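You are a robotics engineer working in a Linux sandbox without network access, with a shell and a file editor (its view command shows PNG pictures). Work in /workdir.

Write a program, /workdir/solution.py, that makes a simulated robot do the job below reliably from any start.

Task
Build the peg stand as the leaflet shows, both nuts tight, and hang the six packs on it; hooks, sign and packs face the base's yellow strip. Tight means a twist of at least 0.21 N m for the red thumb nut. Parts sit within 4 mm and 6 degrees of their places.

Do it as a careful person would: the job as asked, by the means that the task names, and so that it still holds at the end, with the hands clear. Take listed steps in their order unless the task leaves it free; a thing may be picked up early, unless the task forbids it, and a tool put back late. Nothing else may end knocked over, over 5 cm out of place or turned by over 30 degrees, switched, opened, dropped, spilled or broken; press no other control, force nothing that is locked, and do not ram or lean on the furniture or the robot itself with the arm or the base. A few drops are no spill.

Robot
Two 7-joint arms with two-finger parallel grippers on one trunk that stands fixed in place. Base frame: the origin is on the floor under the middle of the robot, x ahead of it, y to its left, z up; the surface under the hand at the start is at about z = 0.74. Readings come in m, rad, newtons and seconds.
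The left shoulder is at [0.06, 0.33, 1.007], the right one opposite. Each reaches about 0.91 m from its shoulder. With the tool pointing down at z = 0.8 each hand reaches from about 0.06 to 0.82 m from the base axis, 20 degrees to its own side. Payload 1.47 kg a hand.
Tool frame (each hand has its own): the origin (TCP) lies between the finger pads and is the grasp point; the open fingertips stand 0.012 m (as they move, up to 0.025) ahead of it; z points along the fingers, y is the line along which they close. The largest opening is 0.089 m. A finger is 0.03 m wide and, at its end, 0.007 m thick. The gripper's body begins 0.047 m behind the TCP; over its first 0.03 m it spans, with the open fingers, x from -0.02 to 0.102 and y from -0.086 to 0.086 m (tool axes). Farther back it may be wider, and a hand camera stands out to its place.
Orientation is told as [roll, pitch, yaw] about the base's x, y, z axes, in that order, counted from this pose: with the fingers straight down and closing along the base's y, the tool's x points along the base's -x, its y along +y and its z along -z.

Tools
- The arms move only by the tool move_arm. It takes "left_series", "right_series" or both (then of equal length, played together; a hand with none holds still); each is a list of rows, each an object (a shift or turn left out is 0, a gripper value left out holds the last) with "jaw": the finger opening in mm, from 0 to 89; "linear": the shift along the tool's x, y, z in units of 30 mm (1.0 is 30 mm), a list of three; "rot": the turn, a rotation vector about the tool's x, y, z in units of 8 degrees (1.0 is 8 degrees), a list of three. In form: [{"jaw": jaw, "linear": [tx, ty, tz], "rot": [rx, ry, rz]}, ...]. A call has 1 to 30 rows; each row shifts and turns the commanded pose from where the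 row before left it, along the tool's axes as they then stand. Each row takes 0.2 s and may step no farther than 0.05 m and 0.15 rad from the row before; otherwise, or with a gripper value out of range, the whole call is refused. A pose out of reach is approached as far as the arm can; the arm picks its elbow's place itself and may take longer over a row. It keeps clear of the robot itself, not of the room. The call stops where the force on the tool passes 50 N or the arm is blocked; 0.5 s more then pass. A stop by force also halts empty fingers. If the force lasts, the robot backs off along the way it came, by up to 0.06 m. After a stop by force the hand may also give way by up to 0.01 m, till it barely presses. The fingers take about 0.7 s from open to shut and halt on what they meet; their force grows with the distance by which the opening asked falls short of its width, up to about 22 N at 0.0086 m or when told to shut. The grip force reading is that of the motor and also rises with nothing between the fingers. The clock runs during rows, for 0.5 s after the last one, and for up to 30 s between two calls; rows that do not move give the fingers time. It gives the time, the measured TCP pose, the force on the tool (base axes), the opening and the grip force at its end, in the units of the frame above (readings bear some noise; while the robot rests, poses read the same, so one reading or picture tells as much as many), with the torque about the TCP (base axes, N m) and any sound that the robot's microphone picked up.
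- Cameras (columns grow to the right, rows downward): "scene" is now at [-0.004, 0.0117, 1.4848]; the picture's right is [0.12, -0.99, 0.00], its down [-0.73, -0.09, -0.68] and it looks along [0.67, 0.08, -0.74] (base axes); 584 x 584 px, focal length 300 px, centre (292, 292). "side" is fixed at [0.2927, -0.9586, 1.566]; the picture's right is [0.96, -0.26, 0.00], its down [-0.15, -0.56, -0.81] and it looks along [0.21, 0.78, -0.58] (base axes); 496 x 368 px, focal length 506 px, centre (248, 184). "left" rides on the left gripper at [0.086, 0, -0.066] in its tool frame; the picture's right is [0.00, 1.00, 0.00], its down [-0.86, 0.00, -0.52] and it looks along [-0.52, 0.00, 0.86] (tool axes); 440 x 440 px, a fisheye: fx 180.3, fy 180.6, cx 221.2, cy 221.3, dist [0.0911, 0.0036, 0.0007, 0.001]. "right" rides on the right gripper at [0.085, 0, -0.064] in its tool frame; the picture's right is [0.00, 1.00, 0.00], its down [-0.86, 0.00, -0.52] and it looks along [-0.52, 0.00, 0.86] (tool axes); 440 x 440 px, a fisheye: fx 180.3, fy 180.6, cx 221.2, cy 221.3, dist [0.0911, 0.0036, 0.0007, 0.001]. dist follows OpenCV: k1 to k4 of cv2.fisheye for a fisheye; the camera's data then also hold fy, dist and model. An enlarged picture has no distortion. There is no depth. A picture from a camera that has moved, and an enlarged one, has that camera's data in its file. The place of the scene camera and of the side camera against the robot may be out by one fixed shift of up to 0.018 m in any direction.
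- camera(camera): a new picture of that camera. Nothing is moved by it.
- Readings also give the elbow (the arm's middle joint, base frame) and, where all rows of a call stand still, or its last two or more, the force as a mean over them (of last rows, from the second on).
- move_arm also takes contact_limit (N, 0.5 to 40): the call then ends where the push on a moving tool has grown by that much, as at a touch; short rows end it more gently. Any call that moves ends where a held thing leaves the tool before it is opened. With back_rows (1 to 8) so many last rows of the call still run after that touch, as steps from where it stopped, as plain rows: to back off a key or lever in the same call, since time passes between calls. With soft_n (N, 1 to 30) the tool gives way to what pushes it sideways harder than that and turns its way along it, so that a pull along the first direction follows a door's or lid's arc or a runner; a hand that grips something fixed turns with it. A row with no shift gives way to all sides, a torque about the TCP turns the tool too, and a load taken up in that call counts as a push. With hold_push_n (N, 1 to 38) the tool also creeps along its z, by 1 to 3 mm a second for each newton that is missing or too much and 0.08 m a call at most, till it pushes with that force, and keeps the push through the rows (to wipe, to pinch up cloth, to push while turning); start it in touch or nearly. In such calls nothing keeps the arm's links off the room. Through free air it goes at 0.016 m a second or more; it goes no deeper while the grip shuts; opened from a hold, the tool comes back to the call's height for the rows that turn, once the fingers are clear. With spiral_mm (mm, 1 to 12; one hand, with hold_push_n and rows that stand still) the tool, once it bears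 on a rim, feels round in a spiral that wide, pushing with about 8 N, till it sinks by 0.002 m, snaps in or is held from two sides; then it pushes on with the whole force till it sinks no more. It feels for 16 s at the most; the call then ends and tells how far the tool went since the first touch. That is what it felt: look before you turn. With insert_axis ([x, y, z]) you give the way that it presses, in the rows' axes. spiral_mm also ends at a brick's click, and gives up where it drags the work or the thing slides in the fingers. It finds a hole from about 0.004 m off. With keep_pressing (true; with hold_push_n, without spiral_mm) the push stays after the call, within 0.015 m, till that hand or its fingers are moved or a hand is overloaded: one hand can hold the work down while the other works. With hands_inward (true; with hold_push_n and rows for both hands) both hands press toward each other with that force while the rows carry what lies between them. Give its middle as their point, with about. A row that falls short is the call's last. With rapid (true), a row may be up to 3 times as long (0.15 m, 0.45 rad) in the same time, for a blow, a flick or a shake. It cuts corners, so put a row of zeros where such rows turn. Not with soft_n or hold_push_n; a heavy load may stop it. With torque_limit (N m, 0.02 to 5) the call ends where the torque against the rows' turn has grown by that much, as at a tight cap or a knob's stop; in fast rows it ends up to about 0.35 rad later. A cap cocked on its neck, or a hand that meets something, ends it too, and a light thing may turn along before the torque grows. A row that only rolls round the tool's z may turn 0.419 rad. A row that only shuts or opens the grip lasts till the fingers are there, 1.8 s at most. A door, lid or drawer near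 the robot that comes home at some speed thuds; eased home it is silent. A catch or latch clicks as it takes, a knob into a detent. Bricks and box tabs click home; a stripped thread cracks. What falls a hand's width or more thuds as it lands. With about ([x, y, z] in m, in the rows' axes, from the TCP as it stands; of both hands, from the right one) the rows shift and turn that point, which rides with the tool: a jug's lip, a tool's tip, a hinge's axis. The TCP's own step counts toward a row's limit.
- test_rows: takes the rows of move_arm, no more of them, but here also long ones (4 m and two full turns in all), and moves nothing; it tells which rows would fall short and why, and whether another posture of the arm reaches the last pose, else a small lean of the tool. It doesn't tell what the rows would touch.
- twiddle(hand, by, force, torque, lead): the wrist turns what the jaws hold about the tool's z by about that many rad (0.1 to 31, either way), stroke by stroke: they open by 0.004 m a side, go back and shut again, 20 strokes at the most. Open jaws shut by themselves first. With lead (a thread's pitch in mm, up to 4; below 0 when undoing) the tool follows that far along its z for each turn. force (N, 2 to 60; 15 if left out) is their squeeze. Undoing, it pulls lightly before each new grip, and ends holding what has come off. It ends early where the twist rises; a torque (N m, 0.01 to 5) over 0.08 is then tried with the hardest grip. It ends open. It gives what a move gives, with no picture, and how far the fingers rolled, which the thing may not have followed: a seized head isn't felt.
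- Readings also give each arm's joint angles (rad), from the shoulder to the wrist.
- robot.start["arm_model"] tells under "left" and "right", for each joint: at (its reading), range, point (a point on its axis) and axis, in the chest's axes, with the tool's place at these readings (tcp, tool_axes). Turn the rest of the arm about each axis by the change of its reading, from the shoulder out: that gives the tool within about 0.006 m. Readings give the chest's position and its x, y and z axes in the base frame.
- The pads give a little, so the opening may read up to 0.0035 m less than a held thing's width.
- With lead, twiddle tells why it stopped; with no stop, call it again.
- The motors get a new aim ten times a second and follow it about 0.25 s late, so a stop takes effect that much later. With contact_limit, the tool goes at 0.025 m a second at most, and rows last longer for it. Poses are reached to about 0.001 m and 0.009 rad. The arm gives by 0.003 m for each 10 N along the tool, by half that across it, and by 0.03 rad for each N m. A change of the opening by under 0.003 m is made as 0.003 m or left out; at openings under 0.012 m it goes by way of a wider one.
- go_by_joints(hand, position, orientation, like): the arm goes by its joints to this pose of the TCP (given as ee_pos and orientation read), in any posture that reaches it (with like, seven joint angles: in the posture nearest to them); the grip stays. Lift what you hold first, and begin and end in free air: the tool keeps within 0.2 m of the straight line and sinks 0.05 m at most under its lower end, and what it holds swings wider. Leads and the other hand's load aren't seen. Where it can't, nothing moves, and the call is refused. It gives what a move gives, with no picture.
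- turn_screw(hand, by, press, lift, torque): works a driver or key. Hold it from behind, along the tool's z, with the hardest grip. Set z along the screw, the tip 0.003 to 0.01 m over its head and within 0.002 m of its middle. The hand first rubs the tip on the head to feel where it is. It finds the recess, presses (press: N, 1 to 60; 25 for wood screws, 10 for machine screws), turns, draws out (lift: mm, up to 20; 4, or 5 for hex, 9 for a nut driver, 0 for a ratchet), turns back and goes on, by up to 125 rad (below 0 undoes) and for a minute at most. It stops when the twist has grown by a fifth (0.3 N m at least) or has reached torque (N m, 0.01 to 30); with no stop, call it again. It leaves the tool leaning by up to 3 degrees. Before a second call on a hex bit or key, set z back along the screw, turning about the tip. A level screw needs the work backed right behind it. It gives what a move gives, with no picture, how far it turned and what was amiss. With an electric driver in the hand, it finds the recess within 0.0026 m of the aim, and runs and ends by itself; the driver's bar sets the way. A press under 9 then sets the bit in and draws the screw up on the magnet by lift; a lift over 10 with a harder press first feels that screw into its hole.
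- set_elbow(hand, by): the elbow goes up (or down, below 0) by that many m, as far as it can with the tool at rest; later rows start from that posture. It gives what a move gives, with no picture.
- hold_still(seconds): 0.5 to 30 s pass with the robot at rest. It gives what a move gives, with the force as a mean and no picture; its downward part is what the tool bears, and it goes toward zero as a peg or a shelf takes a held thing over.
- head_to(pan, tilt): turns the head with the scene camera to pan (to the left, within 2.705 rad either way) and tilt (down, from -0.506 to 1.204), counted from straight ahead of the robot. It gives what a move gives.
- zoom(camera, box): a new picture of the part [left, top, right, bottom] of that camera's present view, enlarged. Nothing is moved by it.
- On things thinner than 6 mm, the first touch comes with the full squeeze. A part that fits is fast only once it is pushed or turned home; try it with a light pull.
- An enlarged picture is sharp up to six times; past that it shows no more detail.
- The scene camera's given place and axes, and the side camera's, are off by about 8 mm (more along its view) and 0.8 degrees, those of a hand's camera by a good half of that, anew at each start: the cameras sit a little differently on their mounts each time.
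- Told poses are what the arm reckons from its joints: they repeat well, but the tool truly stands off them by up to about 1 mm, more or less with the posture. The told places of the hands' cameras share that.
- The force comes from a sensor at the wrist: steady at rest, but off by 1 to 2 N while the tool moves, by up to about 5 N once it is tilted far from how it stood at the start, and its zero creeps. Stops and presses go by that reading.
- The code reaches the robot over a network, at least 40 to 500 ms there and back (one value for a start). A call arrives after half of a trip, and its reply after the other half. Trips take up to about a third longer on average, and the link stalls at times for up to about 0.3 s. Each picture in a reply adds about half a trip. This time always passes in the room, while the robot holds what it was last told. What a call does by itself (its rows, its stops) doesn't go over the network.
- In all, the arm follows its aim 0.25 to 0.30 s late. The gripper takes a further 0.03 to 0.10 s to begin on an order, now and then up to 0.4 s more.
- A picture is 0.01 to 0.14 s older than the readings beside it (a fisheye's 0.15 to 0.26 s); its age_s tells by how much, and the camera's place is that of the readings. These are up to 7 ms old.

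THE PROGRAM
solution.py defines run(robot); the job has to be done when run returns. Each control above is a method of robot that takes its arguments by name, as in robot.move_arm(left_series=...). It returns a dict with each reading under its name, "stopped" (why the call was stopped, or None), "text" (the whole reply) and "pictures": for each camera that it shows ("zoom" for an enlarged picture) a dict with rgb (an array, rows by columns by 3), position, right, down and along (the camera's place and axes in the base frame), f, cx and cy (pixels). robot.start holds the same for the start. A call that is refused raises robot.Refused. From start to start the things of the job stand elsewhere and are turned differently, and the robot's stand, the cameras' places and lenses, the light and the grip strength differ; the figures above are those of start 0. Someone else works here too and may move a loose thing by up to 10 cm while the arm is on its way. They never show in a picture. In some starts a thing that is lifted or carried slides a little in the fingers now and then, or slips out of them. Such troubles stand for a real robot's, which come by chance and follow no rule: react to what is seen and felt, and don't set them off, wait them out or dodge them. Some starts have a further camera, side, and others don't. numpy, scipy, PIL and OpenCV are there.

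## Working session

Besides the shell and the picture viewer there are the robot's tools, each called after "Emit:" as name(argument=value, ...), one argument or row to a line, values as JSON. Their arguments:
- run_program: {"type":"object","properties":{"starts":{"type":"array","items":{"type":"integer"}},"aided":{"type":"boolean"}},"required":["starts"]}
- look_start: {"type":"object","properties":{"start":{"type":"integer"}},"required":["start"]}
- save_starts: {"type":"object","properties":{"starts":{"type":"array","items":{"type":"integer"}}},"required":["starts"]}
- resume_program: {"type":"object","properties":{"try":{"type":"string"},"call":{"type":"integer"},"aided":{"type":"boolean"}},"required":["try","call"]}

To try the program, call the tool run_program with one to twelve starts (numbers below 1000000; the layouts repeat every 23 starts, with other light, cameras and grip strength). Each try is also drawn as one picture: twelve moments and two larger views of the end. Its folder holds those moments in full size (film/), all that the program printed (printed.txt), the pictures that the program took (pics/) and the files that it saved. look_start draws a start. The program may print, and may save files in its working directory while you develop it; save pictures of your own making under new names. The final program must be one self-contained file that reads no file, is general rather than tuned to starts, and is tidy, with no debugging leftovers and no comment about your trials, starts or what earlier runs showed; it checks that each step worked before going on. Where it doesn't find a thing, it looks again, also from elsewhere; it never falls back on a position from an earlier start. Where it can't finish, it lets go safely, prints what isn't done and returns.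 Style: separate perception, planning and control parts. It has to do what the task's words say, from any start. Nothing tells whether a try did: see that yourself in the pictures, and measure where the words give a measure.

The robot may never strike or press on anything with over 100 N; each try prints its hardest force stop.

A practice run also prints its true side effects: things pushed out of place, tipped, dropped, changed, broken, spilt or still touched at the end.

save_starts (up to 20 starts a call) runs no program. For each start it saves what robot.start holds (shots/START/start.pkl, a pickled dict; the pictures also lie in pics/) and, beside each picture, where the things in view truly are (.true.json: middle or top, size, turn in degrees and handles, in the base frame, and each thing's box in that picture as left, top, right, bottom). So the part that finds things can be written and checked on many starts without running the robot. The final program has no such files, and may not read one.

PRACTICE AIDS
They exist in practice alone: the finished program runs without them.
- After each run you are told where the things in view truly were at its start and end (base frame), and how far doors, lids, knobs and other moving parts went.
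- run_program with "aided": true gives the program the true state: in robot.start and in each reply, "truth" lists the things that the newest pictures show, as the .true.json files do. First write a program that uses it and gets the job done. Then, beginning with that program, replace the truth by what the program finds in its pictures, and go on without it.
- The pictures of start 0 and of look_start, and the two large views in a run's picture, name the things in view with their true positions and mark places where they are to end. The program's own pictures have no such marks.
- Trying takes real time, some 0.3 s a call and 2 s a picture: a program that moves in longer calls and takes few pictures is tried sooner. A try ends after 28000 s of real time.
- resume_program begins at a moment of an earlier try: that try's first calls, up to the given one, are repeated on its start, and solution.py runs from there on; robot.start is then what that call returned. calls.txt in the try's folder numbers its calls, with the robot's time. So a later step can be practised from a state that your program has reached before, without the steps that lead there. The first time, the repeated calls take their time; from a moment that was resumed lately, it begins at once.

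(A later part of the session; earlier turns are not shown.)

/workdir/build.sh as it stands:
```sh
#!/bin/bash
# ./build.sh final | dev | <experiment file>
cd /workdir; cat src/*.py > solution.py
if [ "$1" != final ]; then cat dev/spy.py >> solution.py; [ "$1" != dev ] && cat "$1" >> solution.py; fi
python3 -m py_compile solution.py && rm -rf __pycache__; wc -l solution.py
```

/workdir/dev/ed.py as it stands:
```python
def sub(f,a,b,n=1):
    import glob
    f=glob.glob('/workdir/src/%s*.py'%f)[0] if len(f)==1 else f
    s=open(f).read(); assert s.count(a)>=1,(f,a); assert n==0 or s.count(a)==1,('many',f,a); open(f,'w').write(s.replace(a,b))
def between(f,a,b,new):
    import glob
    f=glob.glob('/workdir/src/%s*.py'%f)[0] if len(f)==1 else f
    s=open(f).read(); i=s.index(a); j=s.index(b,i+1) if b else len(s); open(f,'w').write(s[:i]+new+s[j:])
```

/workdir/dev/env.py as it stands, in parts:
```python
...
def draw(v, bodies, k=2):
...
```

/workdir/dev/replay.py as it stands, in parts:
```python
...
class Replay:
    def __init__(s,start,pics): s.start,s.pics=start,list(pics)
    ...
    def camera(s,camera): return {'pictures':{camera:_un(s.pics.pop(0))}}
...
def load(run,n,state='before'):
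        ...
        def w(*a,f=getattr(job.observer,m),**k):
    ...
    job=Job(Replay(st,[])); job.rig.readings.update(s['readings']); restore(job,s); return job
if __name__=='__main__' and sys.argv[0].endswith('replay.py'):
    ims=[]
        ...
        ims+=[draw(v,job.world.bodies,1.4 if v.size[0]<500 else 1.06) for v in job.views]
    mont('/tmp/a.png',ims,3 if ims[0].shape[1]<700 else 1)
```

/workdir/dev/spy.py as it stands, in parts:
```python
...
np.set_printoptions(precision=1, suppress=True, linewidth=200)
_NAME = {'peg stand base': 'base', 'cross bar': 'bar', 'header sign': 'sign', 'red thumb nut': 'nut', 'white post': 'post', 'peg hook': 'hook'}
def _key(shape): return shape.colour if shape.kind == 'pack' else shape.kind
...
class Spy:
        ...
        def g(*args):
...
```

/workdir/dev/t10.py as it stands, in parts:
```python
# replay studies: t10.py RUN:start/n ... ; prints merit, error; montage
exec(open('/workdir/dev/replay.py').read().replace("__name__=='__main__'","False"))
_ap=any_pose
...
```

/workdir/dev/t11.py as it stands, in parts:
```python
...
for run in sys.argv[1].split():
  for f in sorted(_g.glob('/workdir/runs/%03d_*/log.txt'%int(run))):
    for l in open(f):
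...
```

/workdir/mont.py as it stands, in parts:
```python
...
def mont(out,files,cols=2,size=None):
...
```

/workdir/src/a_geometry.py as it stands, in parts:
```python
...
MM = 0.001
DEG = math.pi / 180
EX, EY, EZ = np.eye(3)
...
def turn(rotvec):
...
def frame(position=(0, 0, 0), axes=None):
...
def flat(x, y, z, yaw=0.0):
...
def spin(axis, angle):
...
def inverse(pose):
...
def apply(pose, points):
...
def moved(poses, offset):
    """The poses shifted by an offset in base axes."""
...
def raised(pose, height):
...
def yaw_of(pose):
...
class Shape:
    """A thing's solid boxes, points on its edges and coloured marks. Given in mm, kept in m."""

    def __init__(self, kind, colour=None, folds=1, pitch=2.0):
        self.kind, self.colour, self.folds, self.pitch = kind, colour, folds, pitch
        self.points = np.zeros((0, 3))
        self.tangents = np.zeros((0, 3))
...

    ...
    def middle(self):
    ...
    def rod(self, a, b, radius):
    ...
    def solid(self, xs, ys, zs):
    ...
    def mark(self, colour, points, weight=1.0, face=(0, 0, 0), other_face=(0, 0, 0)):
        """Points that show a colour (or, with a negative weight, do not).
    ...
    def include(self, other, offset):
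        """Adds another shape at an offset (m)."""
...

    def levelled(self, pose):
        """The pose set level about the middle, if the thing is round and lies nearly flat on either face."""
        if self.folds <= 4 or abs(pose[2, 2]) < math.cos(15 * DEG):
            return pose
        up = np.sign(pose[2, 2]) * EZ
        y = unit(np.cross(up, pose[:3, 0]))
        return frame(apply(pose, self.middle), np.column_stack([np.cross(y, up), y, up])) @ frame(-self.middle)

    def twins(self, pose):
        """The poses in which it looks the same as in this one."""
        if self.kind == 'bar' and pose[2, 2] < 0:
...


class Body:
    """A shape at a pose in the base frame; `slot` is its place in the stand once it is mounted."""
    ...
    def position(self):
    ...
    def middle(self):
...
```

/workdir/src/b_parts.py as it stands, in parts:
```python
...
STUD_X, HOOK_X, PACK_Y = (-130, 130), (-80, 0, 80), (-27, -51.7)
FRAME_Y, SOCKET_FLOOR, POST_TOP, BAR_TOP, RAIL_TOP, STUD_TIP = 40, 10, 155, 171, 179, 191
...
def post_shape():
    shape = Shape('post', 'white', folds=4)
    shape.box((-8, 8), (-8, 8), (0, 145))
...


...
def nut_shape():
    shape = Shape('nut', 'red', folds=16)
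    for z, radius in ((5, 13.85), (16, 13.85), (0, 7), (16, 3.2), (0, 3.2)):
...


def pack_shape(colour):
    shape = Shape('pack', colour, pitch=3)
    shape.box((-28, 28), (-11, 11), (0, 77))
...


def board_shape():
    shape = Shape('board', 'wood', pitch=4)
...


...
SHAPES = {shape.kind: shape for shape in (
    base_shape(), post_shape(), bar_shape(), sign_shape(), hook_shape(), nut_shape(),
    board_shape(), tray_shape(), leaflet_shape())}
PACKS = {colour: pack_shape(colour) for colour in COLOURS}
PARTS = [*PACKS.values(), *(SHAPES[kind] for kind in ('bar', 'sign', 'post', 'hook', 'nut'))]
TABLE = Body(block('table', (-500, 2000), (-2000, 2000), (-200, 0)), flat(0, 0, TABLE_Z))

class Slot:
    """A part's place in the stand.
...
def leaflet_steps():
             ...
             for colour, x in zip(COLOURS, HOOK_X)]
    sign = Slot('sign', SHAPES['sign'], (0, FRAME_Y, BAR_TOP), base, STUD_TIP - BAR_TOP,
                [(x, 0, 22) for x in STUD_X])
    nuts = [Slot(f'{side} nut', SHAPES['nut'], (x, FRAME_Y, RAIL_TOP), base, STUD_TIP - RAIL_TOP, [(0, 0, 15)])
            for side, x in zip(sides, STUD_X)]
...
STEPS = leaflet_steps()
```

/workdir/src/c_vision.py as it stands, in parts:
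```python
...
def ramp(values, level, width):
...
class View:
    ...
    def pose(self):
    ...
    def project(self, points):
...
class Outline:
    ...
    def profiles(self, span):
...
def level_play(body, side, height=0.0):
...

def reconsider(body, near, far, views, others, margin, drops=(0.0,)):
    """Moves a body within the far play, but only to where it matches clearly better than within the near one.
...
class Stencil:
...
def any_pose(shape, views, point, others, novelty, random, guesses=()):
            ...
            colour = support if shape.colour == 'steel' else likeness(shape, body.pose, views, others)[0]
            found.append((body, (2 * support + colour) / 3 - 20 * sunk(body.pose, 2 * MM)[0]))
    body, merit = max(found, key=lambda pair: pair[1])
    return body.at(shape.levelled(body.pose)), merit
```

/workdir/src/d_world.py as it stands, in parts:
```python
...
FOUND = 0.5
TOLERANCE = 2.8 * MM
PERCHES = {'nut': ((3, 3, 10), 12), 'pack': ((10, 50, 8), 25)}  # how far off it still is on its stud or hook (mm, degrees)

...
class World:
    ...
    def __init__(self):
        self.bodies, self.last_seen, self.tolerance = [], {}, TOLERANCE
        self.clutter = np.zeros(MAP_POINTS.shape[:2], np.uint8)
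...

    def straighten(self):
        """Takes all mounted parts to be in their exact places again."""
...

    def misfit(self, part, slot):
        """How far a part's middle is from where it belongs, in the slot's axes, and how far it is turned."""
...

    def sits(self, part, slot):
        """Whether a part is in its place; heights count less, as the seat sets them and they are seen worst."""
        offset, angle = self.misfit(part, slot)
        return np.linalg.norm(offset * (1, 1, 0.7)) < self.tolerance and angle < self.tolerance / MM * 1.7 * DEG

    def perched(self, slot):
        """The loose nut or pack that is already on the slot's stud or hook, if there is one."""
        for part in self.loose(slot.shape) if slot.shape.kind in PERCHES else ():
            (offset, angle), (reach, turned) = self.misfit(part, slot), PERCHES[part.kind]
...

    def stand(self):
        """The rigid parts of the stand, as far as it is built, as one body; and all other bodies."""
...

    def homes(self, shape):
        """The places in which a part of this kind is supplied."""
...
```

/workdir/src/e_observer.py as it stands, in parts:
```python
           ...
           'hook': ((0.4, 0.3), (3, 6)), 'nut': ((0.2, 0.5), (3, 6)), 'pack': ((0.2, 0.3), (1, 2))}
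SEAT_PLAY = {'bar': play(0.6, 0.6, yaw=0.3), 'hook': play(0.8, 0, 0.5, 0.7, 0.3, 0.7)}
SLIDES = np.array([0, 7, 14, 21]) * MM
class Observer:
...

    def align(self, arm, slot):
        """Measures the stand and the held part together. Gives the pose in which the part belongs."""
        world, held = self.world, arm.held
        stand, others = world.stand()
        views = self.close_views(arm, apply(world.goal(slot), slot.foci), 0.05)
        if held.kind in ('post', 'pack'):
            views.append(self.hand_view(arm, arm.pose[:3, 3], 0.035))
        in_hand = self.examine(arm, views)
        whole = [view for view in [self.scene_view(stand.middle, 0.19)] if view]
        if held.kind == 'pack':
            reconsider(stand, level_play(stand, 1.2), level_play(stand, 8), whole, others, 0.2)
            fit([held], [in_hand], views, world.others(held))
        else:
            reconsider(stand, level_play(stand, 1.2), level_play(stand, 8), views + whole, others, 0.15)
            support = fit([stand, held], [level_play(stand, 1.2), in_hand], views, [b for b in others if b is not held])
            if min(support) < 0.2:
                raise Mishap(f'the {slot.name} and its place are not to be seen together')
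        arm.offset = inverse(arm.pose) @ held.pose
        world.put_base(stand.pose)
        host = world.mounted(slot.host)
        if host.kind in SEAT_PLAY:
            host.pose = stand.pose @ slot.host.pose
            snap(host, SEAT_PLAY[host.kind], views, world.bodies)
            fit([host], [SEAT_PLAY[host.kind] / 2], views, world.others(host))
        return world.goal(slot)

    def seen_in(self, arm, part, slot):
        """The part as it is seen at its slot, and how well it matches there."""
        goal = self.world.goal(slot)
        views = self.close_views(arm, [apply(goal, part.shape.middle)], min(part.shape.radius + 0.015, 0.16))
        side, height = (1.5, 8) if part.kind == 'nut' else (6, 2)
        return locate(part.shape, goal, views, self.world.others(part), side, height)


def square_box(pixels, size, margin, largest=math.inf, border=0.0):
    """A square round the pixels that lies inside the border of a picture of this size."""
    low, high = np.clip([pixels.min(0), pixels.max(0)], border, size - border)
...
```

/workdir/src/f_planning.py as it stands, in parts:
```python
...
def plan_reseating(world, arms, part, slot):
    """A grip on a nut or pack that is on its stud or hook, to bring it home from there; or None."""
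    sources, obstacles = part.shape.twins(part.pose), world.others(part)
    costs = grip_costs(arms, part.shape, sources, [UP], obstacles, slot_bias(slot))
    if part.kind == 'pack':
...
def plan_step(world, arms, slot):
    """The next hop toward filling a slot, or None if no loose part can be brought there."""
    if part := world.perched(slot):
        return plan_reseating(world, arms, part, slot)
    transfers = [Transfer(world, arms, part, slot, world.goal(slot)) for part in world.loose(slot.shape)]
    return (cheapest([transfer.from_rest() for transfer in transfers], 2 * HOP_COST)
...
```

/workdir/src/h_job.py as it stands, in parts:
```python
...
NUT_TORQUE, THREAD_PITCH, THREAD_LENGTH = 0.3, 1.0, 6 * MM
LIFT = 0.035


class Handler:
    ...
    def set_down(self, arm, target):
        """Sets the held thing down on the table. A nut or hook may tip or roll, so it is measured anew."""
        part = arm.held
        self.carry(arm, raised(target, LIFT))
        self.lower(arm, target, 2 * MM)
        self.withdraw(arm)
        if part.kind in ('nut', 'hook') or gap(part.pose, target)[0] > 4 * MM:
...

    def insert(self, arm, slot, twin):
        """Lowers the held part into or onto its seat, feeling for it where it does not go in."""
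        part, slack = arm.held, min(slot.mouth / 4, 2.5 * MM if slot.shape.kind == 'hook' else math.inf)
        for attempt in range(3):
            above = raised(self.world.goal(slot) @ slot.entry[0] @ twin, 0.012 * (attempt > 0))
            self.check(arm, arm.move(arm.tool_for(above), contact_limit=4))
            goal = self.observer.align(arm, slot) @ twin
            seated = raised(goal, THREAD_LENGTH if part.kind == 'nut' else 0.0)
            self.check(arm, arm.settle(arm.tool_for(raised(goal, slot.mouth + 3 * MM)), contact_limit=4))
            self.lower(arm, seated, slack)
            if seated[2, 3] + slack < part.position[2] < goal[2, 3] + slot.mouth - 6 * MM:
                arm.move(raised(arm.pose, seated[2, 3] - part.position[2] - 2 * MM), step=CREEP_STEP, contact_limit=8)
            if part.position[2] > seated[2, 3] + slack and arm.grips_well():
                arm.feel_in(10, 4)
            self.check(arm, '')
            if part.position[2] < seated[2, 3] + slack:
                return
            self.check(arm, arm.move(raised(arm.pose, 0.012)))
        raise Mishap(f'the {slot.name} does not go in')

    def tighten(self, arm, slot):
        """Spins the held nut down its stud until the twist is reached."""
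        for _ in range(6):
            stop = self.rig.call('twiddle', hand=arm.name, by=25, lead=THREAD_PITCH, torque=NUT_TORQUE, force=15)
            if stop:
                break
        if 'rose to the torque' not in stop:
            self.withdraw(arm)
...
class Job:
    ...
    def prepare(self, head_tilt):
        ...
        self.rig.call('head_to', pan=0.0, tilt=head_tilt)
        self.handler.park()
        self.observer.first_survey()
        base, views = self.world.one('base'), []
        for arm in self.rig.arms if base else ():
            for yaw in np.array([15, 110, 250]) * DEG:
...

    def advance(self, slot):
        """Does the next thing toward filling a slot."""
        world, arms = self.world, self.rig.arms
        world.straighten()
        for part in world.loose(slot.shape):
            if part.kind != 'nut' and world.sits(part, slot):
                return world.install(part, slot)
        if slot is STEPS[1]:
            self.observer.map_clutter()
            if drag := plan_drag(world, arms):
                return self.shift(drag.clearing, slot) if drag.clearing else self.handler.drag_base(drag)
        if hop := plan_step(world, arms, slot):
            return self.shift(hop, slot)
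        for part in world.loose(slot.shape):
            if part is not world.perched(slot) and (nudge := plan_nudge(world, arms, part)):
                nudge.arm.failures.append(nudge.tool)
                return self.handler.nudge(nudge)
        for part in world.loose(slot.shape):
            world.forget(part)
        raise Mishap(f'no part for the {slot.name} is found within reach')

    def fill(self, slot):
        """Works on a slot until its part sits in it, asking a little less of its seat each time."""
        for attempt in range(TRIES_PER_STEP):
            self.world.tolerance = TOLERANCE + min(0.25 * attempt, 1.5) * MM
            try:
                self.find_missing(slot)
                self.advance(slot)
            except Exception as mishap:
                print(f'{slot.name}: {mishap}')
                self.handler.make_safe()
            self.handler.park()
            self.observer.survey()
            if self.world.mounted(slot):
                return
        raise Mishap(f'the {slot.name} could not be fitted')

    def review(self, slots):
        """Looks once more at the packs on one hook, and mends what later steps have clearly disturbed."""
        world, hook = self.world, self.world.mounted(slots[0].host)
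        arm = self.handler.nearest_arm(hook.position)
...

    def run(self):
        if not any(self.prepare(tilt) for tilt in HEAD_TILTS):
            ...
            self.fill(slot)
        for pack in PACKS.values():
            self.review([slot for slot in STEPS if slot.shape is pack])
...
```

```bash
cd /workdir && grep -h "inspect" runs/02[56]_*/log.txt | grep -E "green|pink|blue" | grep -o " t[0-9]*/[0-9]*" | sort | uniq -c | sort -rn | head -12; cat > /tmp/e1.py <<'EOF'
exec(open('dev/ed.py').read())
between('d','''    def stand(self)''','''    def homes(self''','''    def rigid(self, *kinds):
        """The mounted parts of these kinds as one body in the base's frame; and all other bodies."""
        slots = [slot for slot in STEPS if slot.shape.kind in kinds and self.mounted(slot)]
        shape = Shape('stand')
        for slot in slots:
            shape.include(slot.shape, slot.pose[:3, 3])
        return Body(shape, self.one('base').pose), self.others(*map(self.mounted, slots))

''')
between('d','''    def straighten(self)''','''    def misfit(self''','''    def put_frame(self, pose):
        """Puts all that the posts carry where it would be with the base at this pose."""
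        for body in self.bodies:
            if body.slot and body.kind != 'post':
                body.pose = pose @ body.slot.pose

''')
between('d','''    def sits(self''','''    def stand(self''' if 0 else '''    def perched(self''','''    def sits(self, part, slot):
        """Whether a part is in its place; the more often it was seated, the less is asked."""
        offset, angle = self.misfit(part, slot)
        tolerance = TOLERANCE + 0.5 * max(self.seatings[slot] - 1, 0) ** 2
        weights = (0.5, 1, 0.5) if part.kind == 'pack' else (1, 1, 0.7)
        return np.linalg.norm(offset * weights) < tolerance * MM and angle < tolerance * 1.7 * DEG

''')
sub('d','''self.bodies, self.last_seen, self.tolerance = [], {}, TOLERANCE''','''self.bodies, self.last_seen, self.seatings = [], {}, collections.Counter()''')
sub('d','TOLERANCE = 2.8 * MM','TOLERANCE = 2.8')
sub('d',"'pack': ((10, 50, 8), 25)}","'pack': ((15, 50, 12), 181)}")
sub('b','''    sign = Slot('sign', SHAPES['sign'], (0, FRAME_Y, BAR_TOP), base,''','''    sign = Slot('sign', SHAPES['sign'], (0, FRAME_Y, BAR_TOP), bar,''')
sub('b','''(x, FRAME_Y, RAIL_TOP), base,''','''(x, FRAME_Y, RAIL_TOP), sign,''')
between('e','''    def align(self''','''    def seen_in''','''    def align(self, arm, slot):
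        """Measures the stand and the held part together. Gives the pose in which the part belongs."""
        world, held = self.world, arm.held
        stand, others = world.rigid('base', 'post', 'bar', 'sign')
        views = self.close_views(arm, apply(world.goal(slot), slot.foci), 0.05)
        if held.kind in ('post', 'pack'):
            views.append(self.hand_view(arm, arm.pose[:3, 3], 0.035))
        in_hand = self.examine(arm, views)
        whole = [view for view in [self.scene_view(stand.middle, 0.19)] if view]
        if held.kind == 'pack':
            reconsider(stand, level_play(stand, 1.2), level_play(stand, 8), whole, others, 0.2)
            fit([held], [in_hand], views, world.others(held))
        else:
            reconsider(stand, level_play(stand, 1.2), level_play(stand, 8), views + whole, others, 0.15)
            support = fit([stand, held], [level_play(stand, 1.2), in_hand], views, [b for b in others if b is not held])
            if min(support) < 0.2:
                raise Mishap(f'the {slot.name} and its place are not to be seen together')
        arm.offset = inverse(arm.pose) @ held.pose
        world.put_base(stand.pose)
        if slot.host.host:
            self.measure_frame(views + whole)
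        if held.kind == 'pack':
            hook = world.mounted(slot.host)
            snap(hook, HOOK_PLAY, views, world.bodies)
            fit([hook], [HOOK_PLAY / 2], views, world.others(hook))
        return world.goal(slot)

    def measure_frame(self, views):
        """Measures the top of the stand by itself, as the posts can lean in their sockets."""
        top, others = self.world.rigid('bar', 'sign')
        top.shape.include(STUDS, np.zeros(3))
        snap(top, level_play(top, 3 if any(body.slot and body.kind == 'nut' for body in others) else 1), views, others)
        fit([top], [level_play(top, 0.8)], views, others, view_play=play())
        self.world.put_frame(top.pose)

''')
sub('e',"""SEAT_PLAY = {'bar': play(0.6, 0.6, yaw=0.3), 'hook': play(0.8, 0, 0.5, 0.7, 0.3, 0.7)}""","""HOOK_PLAY = play(0.8, 0, 0.5, 0.7, 0.3, 0.7)""")
sub('b','''def board_shape():''','''def studs_shape():
    shape = Shape('studs', pitch=0.6)
    for x in STUD_X:
        shape.rod((x, FRAME_Y, RAIL_TOP), (x, FRAME_Y, STUD_TIP), 2.9)
    return shape


def board_shape():''')
sub('b','''TABLE = Body(''','''STUDS = studs_shape()
TABLE = Body(''')
EOF
python3 /tmp/e1.py; cat > dev/t12.py <<'EOF'
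# nut aligns: goal vs where the nut truly ended; t12.py "runs" [code]
exec(open('/workdir/dev/replay.py').read().replace("__name__=='__main__'","False"))
import re
if len(sys.argv)>2: exec(sys.argv[2])
E=[]
for run in sys.argv[1].split():
  for f in sorted(_g.glob('/workdir/runs/%03d_*/log.txt'%int(run))):
    a='%s:%s'%(run,f.split('start')[1].split('/')[0]); L=open(f).read().split('\n')
    for i,l in enumerate(L):
        m=re.match(r' o(\d+) align .* nut e',l)
        if not m: continue
        job=load(a,int(m.group(1))); w=job.world; arm,slot=job.args
        try: goal=job.redo()
        except Exception as e: print(a,repr(e)); continue
        nom=w.one('base').pose@slot.pose
        # tool position after the twiddle tells where the stud is, in told coordinates
        nxt=next((k for k in L[i+1:i+14] if 'twiddle' in k or ' align ' in k),'')
        tool=arm.tool_for(goal@spin(EZ,0)); aim=goal[:3,3]-(arm.pose[:3,:3]@arm.offset[:3,3])
        T=[t for t in job.rec['truth'] if t['name']=='white post']; t=min(T,key=lambda t:np.linalg.norm(np.array(t['centre'][:2])-nom[:2,3]),default=None)
        tn=min((t for t in job.rec['truth'] if 'nut' in t['name']),key=lambda t:np.linalg.norm(np.array(t['centre'])-arm.held.middle),default=None)
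        ts=next((t for t in job.rec['truth'] if 'sign' in t['name']),None); tb=next((t for t in job.rec['truth'] if 'base' in t['name']),None)
        s=''
        if t and tn and tb:
            foot=apply(flat(*tb['centre'][:2],.74,yaw_of(w.one('base').pose)),slot.pose[:3,3])[:2]; stud=foot+(np.array(t['centre'][:2])-foot)*1.9
            rel=((goal[:2,3]-arm.held.middle[:2])-(stud-np.array(tn['centre'][:2])))*1000; old=rel+(nom[:2,3]-goal[:2,3])*1000; E.append(np.r_[old,rel]); s='err old %s new %s'%(old.round(1),rel.round(1))
        print(a,m.group(1),slot.name,'shift',((goal[:2,3]-nom[:2,3])*1000).round(1),s,'ok' if 'twiddle' in nxt else 'FAILED')
print(np.sqrt((np.array(E)**2).mean(0)))
EOF
python3 dev/t12.py "25 26"
```

```text
     36  t0/0
     17  t1/0
      6  t2/2
      4  t2/0
      3  t3/2
      3  t1/1
      2  t3/3
      2  t3/0
      2  t137/0
      1  t91/90
      1  t90/90
      1  t88/90
25:300 0355 left nut shift [ 0.2 -0.6] err old [-1.1 -1.1] new [-0.9 -1.7] ok
25:300 0387 right nut shift [-0.1 -0.2] err old [-3.1 -2.3] new [-3.2 -2.5] ok
25:301 0328 left nut shift [ 1.1 -0.2] err old [-0.1 -2.8] new [ 1.1 -3. ] ok
25:301 0396 right nut shift [0.1 0.3] err old [-0.6  3.5] new [-0.6  3.8] ok
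25:302 0366 left nut shift [0.6 0. ] err old [0.3 1.1] new [0.8 1.1] ok
25:302 0471 right nut shift [ 1.  -0.1] err old [1.4 1.3] new [2.4 1.3] ok
25:305 0335 left nut shift [0.2 0.6] err old [ 1.2 -0.2] new [1.3 0.4] ok
25:305 0366 right nut shift [-2.7 -0.8] err old [3.3 2. ] new [0.6 1.2] ok
25:307 0323 left nut shift [-0.1  0.5] err old [0.7 0. ] new [0.6 0.6] ok
25:307 0394 right nut shift [ 2.8 -0.3] err old [-0.9  0.1] new [ 1.9 -0.2] ok
25:309 0299 left nut shift [-0.6  0.3] err old [-0.2 -0.1] new [-0.8  0.3] ok
26:329 0304 left nut shift [ 1.1 -0. ] err old [-0.1  1. ] new [1. 1.] ok
26:329 0371 right nut shift [-1.8 -0.9] err old [ 4.  -0.1] new [ 2.2 -1. ] FAILED
26:329 0381 right nut shift [-2.1 -1.1] err old [ 1.9 -0.4] new [-0.2 -1.5] FAILED
26:329 0389 right nut shift [-2.3 -0.9] err old [ 1.5 -1.2] new [-0.8 -2.1] FAILED
26:331 0285 left nut shift [0.3 0. ] err old [ 0.4 -2.3] new [ 0.7 -2.2] ok
26:331 0418 right nut shift [ 1.1 -0.2] err old [1.8 0.9] new [2.9 0.7] ok
26:332 0347 left nut shift [0.7 0.4] err old [-0.9 -0.7] new [-0.2 -0.2] ok
26:332 0485 right nut shift [ 0.2 -1.1] err old [ 0.5 -0.6] new [ 0.8 -1.7] ok
26:333 0329 left nut shift [0.1 0. ] err old [0.1 1.7] new [0.2 1.8] ok
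26:333 0396 right nut shift [-0.2 -0.4] err old [2.1 0.4] new [2. 0.] ok
26:334 0377 left nut shift [ 0.1 -0. ] err old [-1.1  0.9] new [-1.1  0.9] ok
26:334 0445 right nut shift [ 0.  -0.6] err old [2.6 0.7] new [2.6 0.1] ok
26:335 0415 left nut shift [0.8 0.1] err old [0.5 1.4] new [1.3 1.5] ok
26:335 0446 right nut shift [-1.4  0.7] err old [-0.4 -0.5] new [-1.8  0.2] ok
[1.6 1.4 1.5 1.6]
```

```bash
cd /workdir && cat > /tmp/e1.py <<'EOF'
exec(open('dev/ed.py').read())
between('a','''    def levelled(self''','''    def twins(self''','''    def levelled(self, pose):
        """The pose tipped about the middle into one of the rests, if it is within the settling angle of it."""
        for rest in self.rests:
            up = pose[:3, :3] @ rest[2, :3]
            if (angle := math.acos(min(up[2], 1.0) if up[2] > 0 else 0.0)) < self.settling:
                tip = turn(np.cross(up, EZ) / np.sinc(angle / math.pi))
                return frame(apply(pose, self.middle), tip @ pose[:3, :3]) @ frame(-self.middle)
        return pose

''')
sub('a',"(angle := math.acos(min(up[2], 1.0) if up[2] > 0 else 0.0))","(angle := math.acos(np.clip(up[2], -1, 1)))")
sub('a','''    def __init__(self, kind, colour=None, folds=1, pitch=2.0):
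        self.kind, self.colour, self.folds, self.pitch = kind, colour, folds, pitch
''','''    def __init__(self, kind, colour=None, folds=1, pitch=2.0, settling=0.0):
        self.kind, self.colour, self.folds, self.pitch, self.settling = kind, colour, folds, pitch, settling * DEG
''')
sub('b',"Shape('nut', 'red', folds=16)","Shape('nut', 'red', folds=16, settling=15)")
sub('b',"Shape('pack', colour, pitch=3)","Shape('pack', colour, pitch=3, settling=4.5)")
sub('b',"Shape('post', 'white', folds=4)","Shape('post', 'white', folds=4, settling=2)")
EOF
python3 /tmp/e1.py; cat > /tmp/v.py <<'EOF'
exec(open('/workdir/dev/replay.py').read().replace("__name__=='__main__'","False"))
ims=[]
for a in sys.argv[1:]:
    run,n=a.split('/'); job=load(run,int(n)); g=job.redo(); w=job.world
    top,oth=w.rigid('bar','sign'); top.shape.include(STUDS,np.zeros(3)); top.pose=w.mounted(STEPS[3]).pose@inverse(STEPS[3].pose)
    for v in job.views[:2]:
        im=draw(v,[top,job.args[0].held],3); c=(v.project([apply(g,(0,0,.008))])[0]*3).astype(int); r=int(3*v.f*.022/np.linalg.norm(v.pose[:3,3]-g[:3,3]))
        im=cv2.copyMakeBorder(im,r,r,r,r,0)[c[1]:c[1]+2*r,c[0]:c[0]+2*r]; ims.append(cv2.resize(im,(300,300)))
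mont('/tmp/a.png',ims,4)
EOF
python3 /tmp/v.py 26:329/371 25:305/366 25:307/394 26:335/446 25:301/328 26:334/445 26:331/418 25:302/471
```

```text
(no output)
```

View /tmp/a.png

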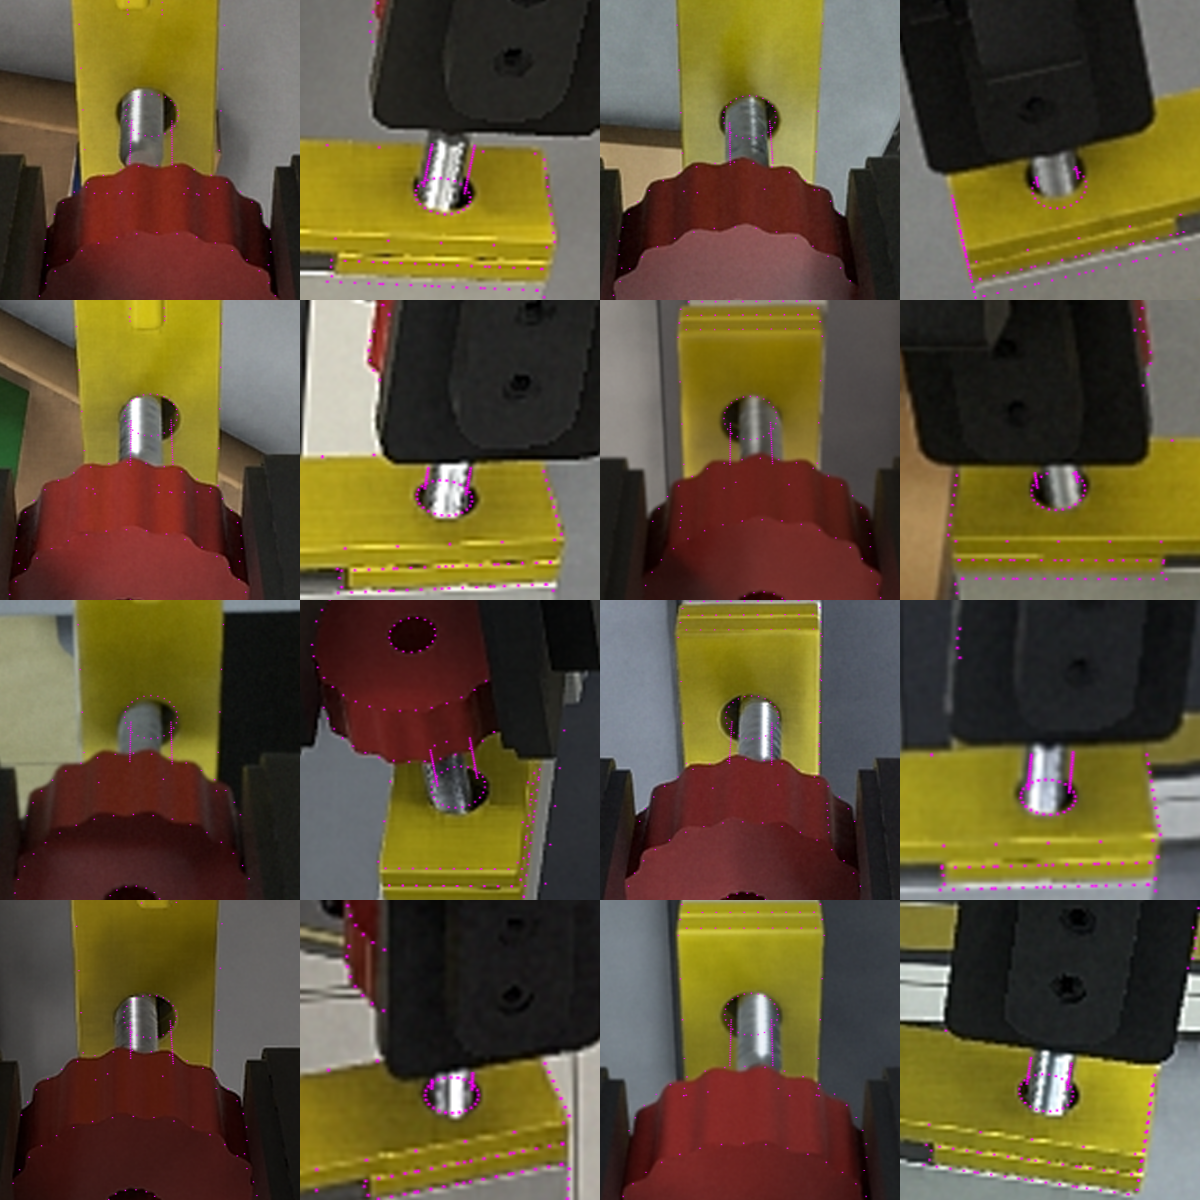

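```bash
cd /workdir && cat > /tmp/e1.py <<'EOF'
exec(open('dev/ed.py').read())
between('b','''def studs_shape():''','''def board_shape''','''def stud_shape():
    shape = Shape('stud', pitch=0.6)
    shape.rod((0, 0, 1), (0, 0, STUD_TIP - RAIL_TOP), 2.9)
    shape.solid((-2, 2), (-2, 2), (0, STUD_TIP - RAIL_TOP))
    shape.mark('tinted', [turn(k * 45 * DEG * EZ) @ (2.4, 0, z) for k in range(8) for z in (4, 7)], -1)
    return shape


''')
sub('b','STUDS = studs_shape()','STUD = stud_shape()')
between('e','''        if slot.host.host:''','''    def seen_in''','''        if slot.host.host:
            self.measure_frame(views + whole)
        if held.kind == 'nut':
            return refine(Body(STUD, world.goal(slot)), STUD_PLAY, views, [held])
        if held.kind == 'pack':
            refine(world.mounted(slot.host), HOOK_PLAY, views, world.bodies)
        return world.goal(slot)

    def measure_frame(self, views):
        """Measures the top of the stand by itself: tightening a nut can make the posts lean in their sockets."""
        top, others = self.world.rigid('bar', 'sign')
        lean = 3 if any(body.slot and body.kind == 'nut' for body in others) else 1
        self.world.put_frame(refine(top, level_play(top, lean), views, others))

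''')
sub('e','''HOOK_PLAY = play(0.8, 0, 0.5, 0.7, 0.3, 0.7)''','''HOOK_PLAY, STUD_PLAY = play(0.8, 0, 0.5, 0.7, 0.3, 0.7), play(1.4, 1.4)''')
sub('c','''def reconsider(body''','''def refine(body, freedom, views, others):
    """Moves a body within the freedom to where it matches the views best. Gives its pose."""
    snap(body, freedom, views, others)
    fit([body], [freedom / 3], views, [b for b in others if b is not body], reach=(0.6, 0.5), view_play=play())
    return body.pose


def reconsider(body''')
between('h','''    def insert(self''','''    def tighten''','''    def insert(self, arm, slot, twin):
        """Lowers the held part into or onto its seat; where it does not go in, it is tried all round."""
        for attempt, asides in enumerate((PROBES[:1], PROBES)):
            above = raised(self.world.goal(slot) @ slot.entry[0] @ twin, 0.012 * attempt)
            self.check(arm, arm.move(arm.tool_for(above), contact_limit=4))
            goal = self.observer.align(arm, slot) @ twin
            if any(self.probe(arm, slot, moved(goal, aside), feel=not attempt) for aside in asides):
                return
        raise Mishap(f'the {slot.name} does not go in')

    def probe(self, arm, slot, goal, feel):
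        """Lowers the held part at one place, and feels round there if asked to. Gives whether it went in."""
        part, slack = arm.held, min(slot.mouth / 4, 2.5 * MM if slot.shape.kind == 'hook' else math.inf)
        seated = raised(goal, THREAD_LENGTH if part.kind == 'nut' else 0.0)
        self.check(arm, arm.settle(arm.tool_for(raised(goal, slot.mouth + 3 * MM)), contact_limit=4))
        self.lower(arm, seated, slack)
        if seated[2, 3] + slack < part.position[2] < goal[2, 3] + slot.mouth - 6 * MM:
            arm.move(raised(arm.pose, seated[2, 3] - part.position[2] - 2 * MM), step=CREEP_STEP, contact_limit=8)
        if feel and part.position[2] > seated[2, 3] + slack and arm.grips_well():
            arm.feel_in(10, 4)
        self.check(arm, '')
        if part.position[2] < seated[2, 3] + slack:
            return True
        self.check(arm, arm.move(raised(arm.pose, goal[2, 3] + slot.mouth + 5 * MM - part.position[2])))
        return False

''')
sub('h','''LIFT = 0.035
''','''LIFT = 0.035
PROBES = [np.zeros(3)] + [2.2 * MM * turn(k * 60 * DEG * EZ)[:, 0] for k in (0, 3, 1, 4, 2, 5)]
''')
sub('h','''        part = arm.held
        if part.kind == 'nut':
            self.tighten''','''        part = arm.held
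        self.world.seatings[slot] += 1
        if part.kind == 'nut':
            self.tighten''')
between('h','''    def advance(self''','''    def run(self)''','''    def advance(self, slot):
        """Does the next thing toward filling a slot."""
        world, arms = self.world, self.rig.arms
        for part in world.loose(slot.shape):
            if part.kind != 'nut' and world.sits(part, slot):
                return world.install(part, slot)
        if part := world.perched(slot):
            return self.reseat(part, slot)
        if slot is STEPS[1]:
            self.observer.map_clutter()
            if drag := plan_drag(world, arms):
                return self.shift(drag.clearing, slot) if drag.clearing else self.handler.drag_base(drag)
        if hop := plan_step(world, arms, slot):
            return self.shift(hop, slot)
        for part in world.loose(slot.shape):
            if nudge := plan_nudge(world, arms, part):
                nudge.arm.failures.append(nudge.tool)
                return self.handler.nudge(nudge)
        for part in world.loose(slot.shape):
            world.forget(part)
        world.put_frame(world.one('base').pose)
        raise Mishap(f'no part for the {slot.name} is found within reach')

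    def reseat(self, part, slot):
        """Brings home a nut or pack that is on its stud or hook already; it is never pulled off."""
        if hop := plan_reseating(self.world, self.rig.arms, part, slot):
            self.shift(hop, slot)
        elif part.kind == 'pack':
            print(f'{slot.name}: it hangs a little off its place, where the fingers have no room')
            part.slot = slot
        else:
            self.world.forget(part)

    def fill(self, slot):
        """Works on a slot until its part sits in it."""
        for _ in range(TRIES_PER_STEP):
            try:
                self.find_missing(slot)
                self.advance(slot)
            except Exception as mishap:
                print(f'{slot.name}: {mishap}')
                self.handler.make_safe()
            self.handler.park()
            self.observer.survey()
            if self.world.mounted(slot):
                return
        raise Mishap(f'the {slot.name} could not be fitted')

    def review(self, slot):
        """Looks once more at a pack, and mends it if a later step has clearly disturbed it."""
        world, part = self.world, self.world.mounted(slot)
        arm, aim = self.handler.nearest_arm(part.position), apply(world.mounted(slot.host).pose, (0, -0.04, -0.04))
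        for aside in np.array([0, 35, -35]) * DEG:
            with contextlib.suppress(Mishap):
                yaw = yaw_of(world.goal(slot)) + 90 * DEG + aside
                self.handler.travel(arm, vantage(arm, aim, yaw, 0.12, world.bodies))
            seen, merit = self.observer.seen_in(arm, part, slot)
            if merit > 0.7 * FOUND and world.sits(seen, slot, 5):
                return
        part.pose, part.slot = seen.pose, None
        if merit < 0.7 * FOUND:
            world.forget(part)
        self.handler.park()
        self.fill(slot)

''')
between('h','''        for pack in PACKS.values():''','''        self.handler.park()


def run''','''        for slot in sorted((slot for slot in STEPS if slot.shape.kind == 'pack'), key=lambda slot: slot.pose[0, 3]):
            self.review(slot)
''')
sub('d','''    def sits(self, part, slot):
        """Whether a part is in its place; the more often it was seated, the less is asked."""''','''    def sits(self, part, slot, tolerance=TOLERANCE):
        """Whether a part is within so many mm of its place; the more often it was seated, the less is asked."""''')
sub('d','''tolerance = TOLERANCE + 0.5 * max''','''tolerance += 0.5 * max''')
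sub('f','''    if part := world.perched(slot):
        return plan_reseating(world, arms, part, slot)
''','')
sub('f','''    sources, obstacles = part.shape.twins(part.pose), world.others(part)
''','''    if world.misfit(part, slot)[1] > 40 * DEG:
        return None
    sources, obstacles = part.shape.twins(part.pose), world.others(part)
''')
sub('c','''            found.append((body, (2 * support + colour) / 3 - 20 * sunk(body.pose, 2 * MM)[0]))
    body, merit = max(found, key=lambda pair: pair[1])
''','''            found.append((body, (2 * support + colour) / 3 - 20 * sunk(body.pose, 2 * MM)[0]))
    body, merit = found[np.argmax([merit + 0.06 * (k < len(guesses)) for k, (_, merit) in enumerate(found)])]
''')
EOF
python3 /tmp/e1.py; sed -i "s/top,oth=w.rigid.*/top=Body(STUD,g)/; s/draw(v,\[top,job.args\[0\].held\],3)/draw(v,[top,job.args[0].held],3)/" /tmp/v.py; python3 /tmp/v.py 26:329/371 25:305/366 25:307/394 26:335/446 25:301/328 26:334/445 26:331/418 25:302/471; python3 dev/t12.py "25 26" | tail -1;  python3 dev/t10.py 26:331/650 26:334/679 26:334/702 2>&1 | tail -3;  python3 /tmp/v.py 26:329/371 25:305/366 25:307/394 26:335/446 25:301/328 26:334/445 26:331/418 25:302/471
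```

```text
[1.6 1.4 1.1 1.3]
26:331/650 True merit 0.76 green e[-0.3 -0.3  0.7] a-1 t0/2
26:334/679 True merit 0.73 pink e[ 0.9  0.6 -0. ] a0 t0/2
26:334/702 True merit 0.62 pink e[ 1.9  0.7 -1.5] a0 t0/2
```

View /tmp/a.png

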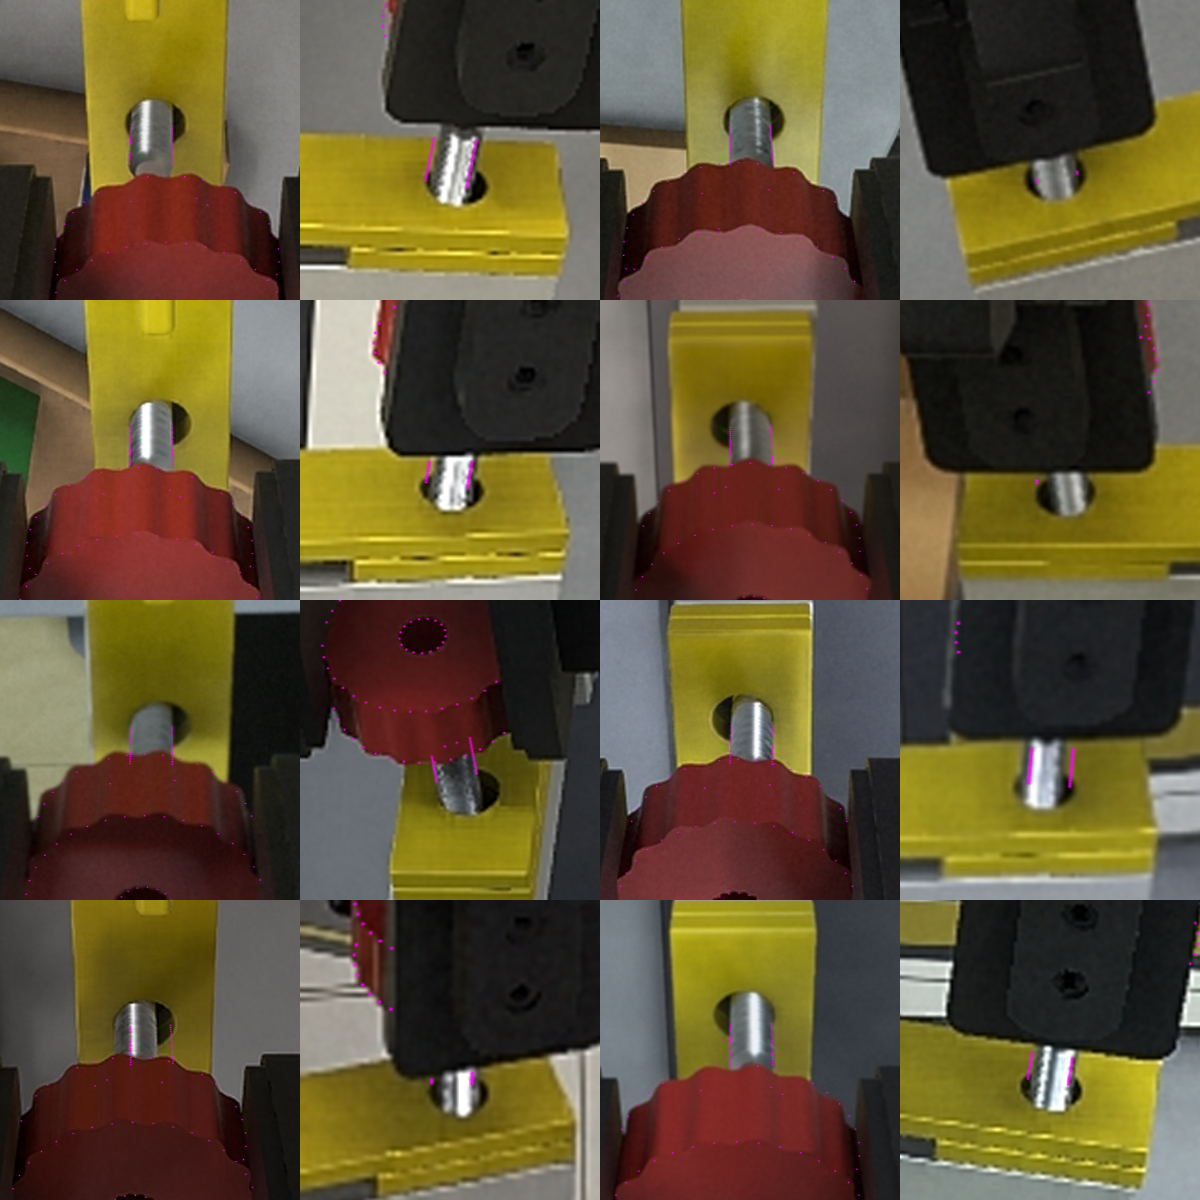

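```bash
cd /workdir && cat > /tmp/v2.py <<'EOF'
exec(open('/workdir/dev/replay.py').read().replace("__name__=='__main__'","False"))
for a in sys.argv[1:]:
    run,n=a.split('/'); job=load(run,int(n)); g=job.redo(); w=job.world; arm,slot=job.args; g0=w.goal(slot); y=arm.pose[:3,1]
    print(a,'chosen',((g[:3,3]-g0[:3,3])@y*1000).round(1))
    for v in job.views[:2]:
        S=[];Lk=[]
        for d in np.arange(-1.6,1.7,.4):
            b=Body(STUD,moved(g0,y*d*MM)); l=Outline(b,v,[arm.held]); S.append(ramp(l.profiles(1)[1],.5,.4)[:,1].mean() if len(l.index) else 0); Lk.append(likeness(STUD,b.pose,[v],[arm.held])[0])
        print('  ',v.camera.name,len(l.index),np.round(S,2),np.round(Lk,2))
EOF
python3 /tmp/v2.py 26:331/418 26:334/445 25:307/394 26:329/371
```

```text
26:331/418 chosen 0.4
   right 33 [0.6 0.5 0.2 0.5 0.6 0.7 0.6 0.5 0.5] [-0.2 -0.2 -0.3 -0.4 -0.4 -0.4 -0.4 -0.4 -0.6]
   scene 3 [1. 1. 1. 1. 1. 1. 1. 1. 1.] [-0.2 -0.1 -0.1 -0.1 -0.1 -0.1 -0.1 -0.  -0. ]
26:334/445 chosen 1.2
   right 36 [0.6 0.7 0.8 0.8 0.8 0.4 0.7 0.9 0.5] [-0.4 -0.3 -0.3 -0.3 -0.2 -0.2 -0.1 -0.1 -0.1]
   scene 29 [1.  1.  1.  1.  1.  1.  0.9 0.9 0.9] [-0.1 -0.2 -0.2 -0.2 -0.2 -0.2 -0.2 -0.2 -0.2]
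25:307/394 chosen -1.5
   right 36 [0.9 0.8 0.7 0.6 0.6 0.6 0.3 0.6 0.5] [-0.1 -0.1 -0.1 -0.1 -0.3 -0.3 -0.3 -0.3 -0.4]
   scene 9 [1. 1. 1. 1. 1. 1. 1. 1. 1.] [-0.1 -0.1 -0.  -0.1 -0.1 -0.1 -0.1 -0.1 -0.1]
26:329/371 chosen -1.9
   right 36 [0.8 0.6 0.6 0.4 0.2 0.3 0.3 0.2 0.1] [-0.  -0.1 -0.2 -0.3 -0.3 -0.3 -0.4 -0.5 -0.5]
   scene 22 [0.9 0.9 0.9 0.9 1.  1.  1.  1.  1. ] [-0.2 -0.2 -0.1 -0.1 -0.1 -0.1 -0.1 -0.1 -0.1]
```

```bash
cd /workdir && cat > /tmp/e1.py <<'EOF'
exec(open('dev/ed.py').read())
sub('b','''    shape.mark('tinted', [turn(k * 45 * DEG * EZ) @ (2.4, 0, z) for k in range(8) for z in (4, 7)], -1)
''','''    for angle, (radius, weight) in itertools.product(range(0, 360, 20), ((2.2, -1), (3.7, 1))):
        before, way, after = (turn((angle + step) * DEG * EZ)[:, 0] for step in (-10, 0, 10))
        shape.mark('tinted', [radius * way + z * EZ for z in (3, 5, 7)], weight, before, after)
''')
EOF
python3 /tmp/e1.py; python3 /tmp/v2.py 26:331/418 26:334/445 25:307/394 26:329/371; python3 dev/t12.py "25 26" | tail -1
```

```text
26:331/418 chosen 0.4
   right 33 [0.6 0.5 0.2 0.5 0.6 0.7 0.6 0.5 0.5] [0.3 0.3 0.1 0.1 0.1 0.1 0.1 0.1 0.1]
   scene 3 [1. 1. 1. 1. 1. 1. 1. 1. 1.] [0.2 0.2 0.2 0.2 0.2 0.1 0.2 0.2 0.2]
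26:334/445 chosen 1.2
   right 36 [0.6 0.7 0.8 0.8 0.8 0.4 0.7 0.9 0.5] [0.  0.  0.  0.  0.  0.3 0.4 0.4 0.3]
   scene 29 [1.  1.  1.  1.  1.  1.  0.9 0.9 0.9] [0.2 0.2 0.2 0.2 0.2 0.2 0.2 0.2 0.1]
25:307/394 chosen -1.5
   right 36 [0.9 0.8 0.7 0.6 0.6 0.6 0.3 0.6 0.5] [0.4 0.4 0.3 0.1 0.  0.  0.  0.  0. ]
   scene 9 [1. 1. 1. 1. 1. 1. 1. 1. 1.] [0.3 0.3 0.3 0.3 0.2 0.2 0.2 0.2 0.1]
26:329/371 chosen -1.9
   right 36 [0.8 0.6 0.6 0.4 0.2 0.3 0.3 0.2 0.1] [0.4 0.2 0.  0.  0.  0.  0.  0.  0. ]
   scene 22 [0.9 0.9 0.9 0.9 1.  1.  1.  1.  1. ] [0.2 0.2 0.2 0.3 0.3 0.3 0.2 0.2 0.3]
[1.6 1.4 1.  1.2]
```

```bash
cd /workdir && ./build.sh dev && grep -c "def experiment" solution.py; python3 -m pyflakes solution.py 2>&1 | head; grep -n "SEAT_PLAY\|\.stand()\|straighten\|tolerance" solution.py
```

```text
2773 solution.py
0
python3.13: No module named pyflakes
1143:    def sits(self, part, slot, tolerance=TOLERANCE):
1146:        tolerance += 0.5 * max(self.seatings[slot] - 1, 0) ** 2
1148:        return np.linalg.norm(offset * weights) < tolerance * MM and angle < tolerance * 1.7 * DEG
```

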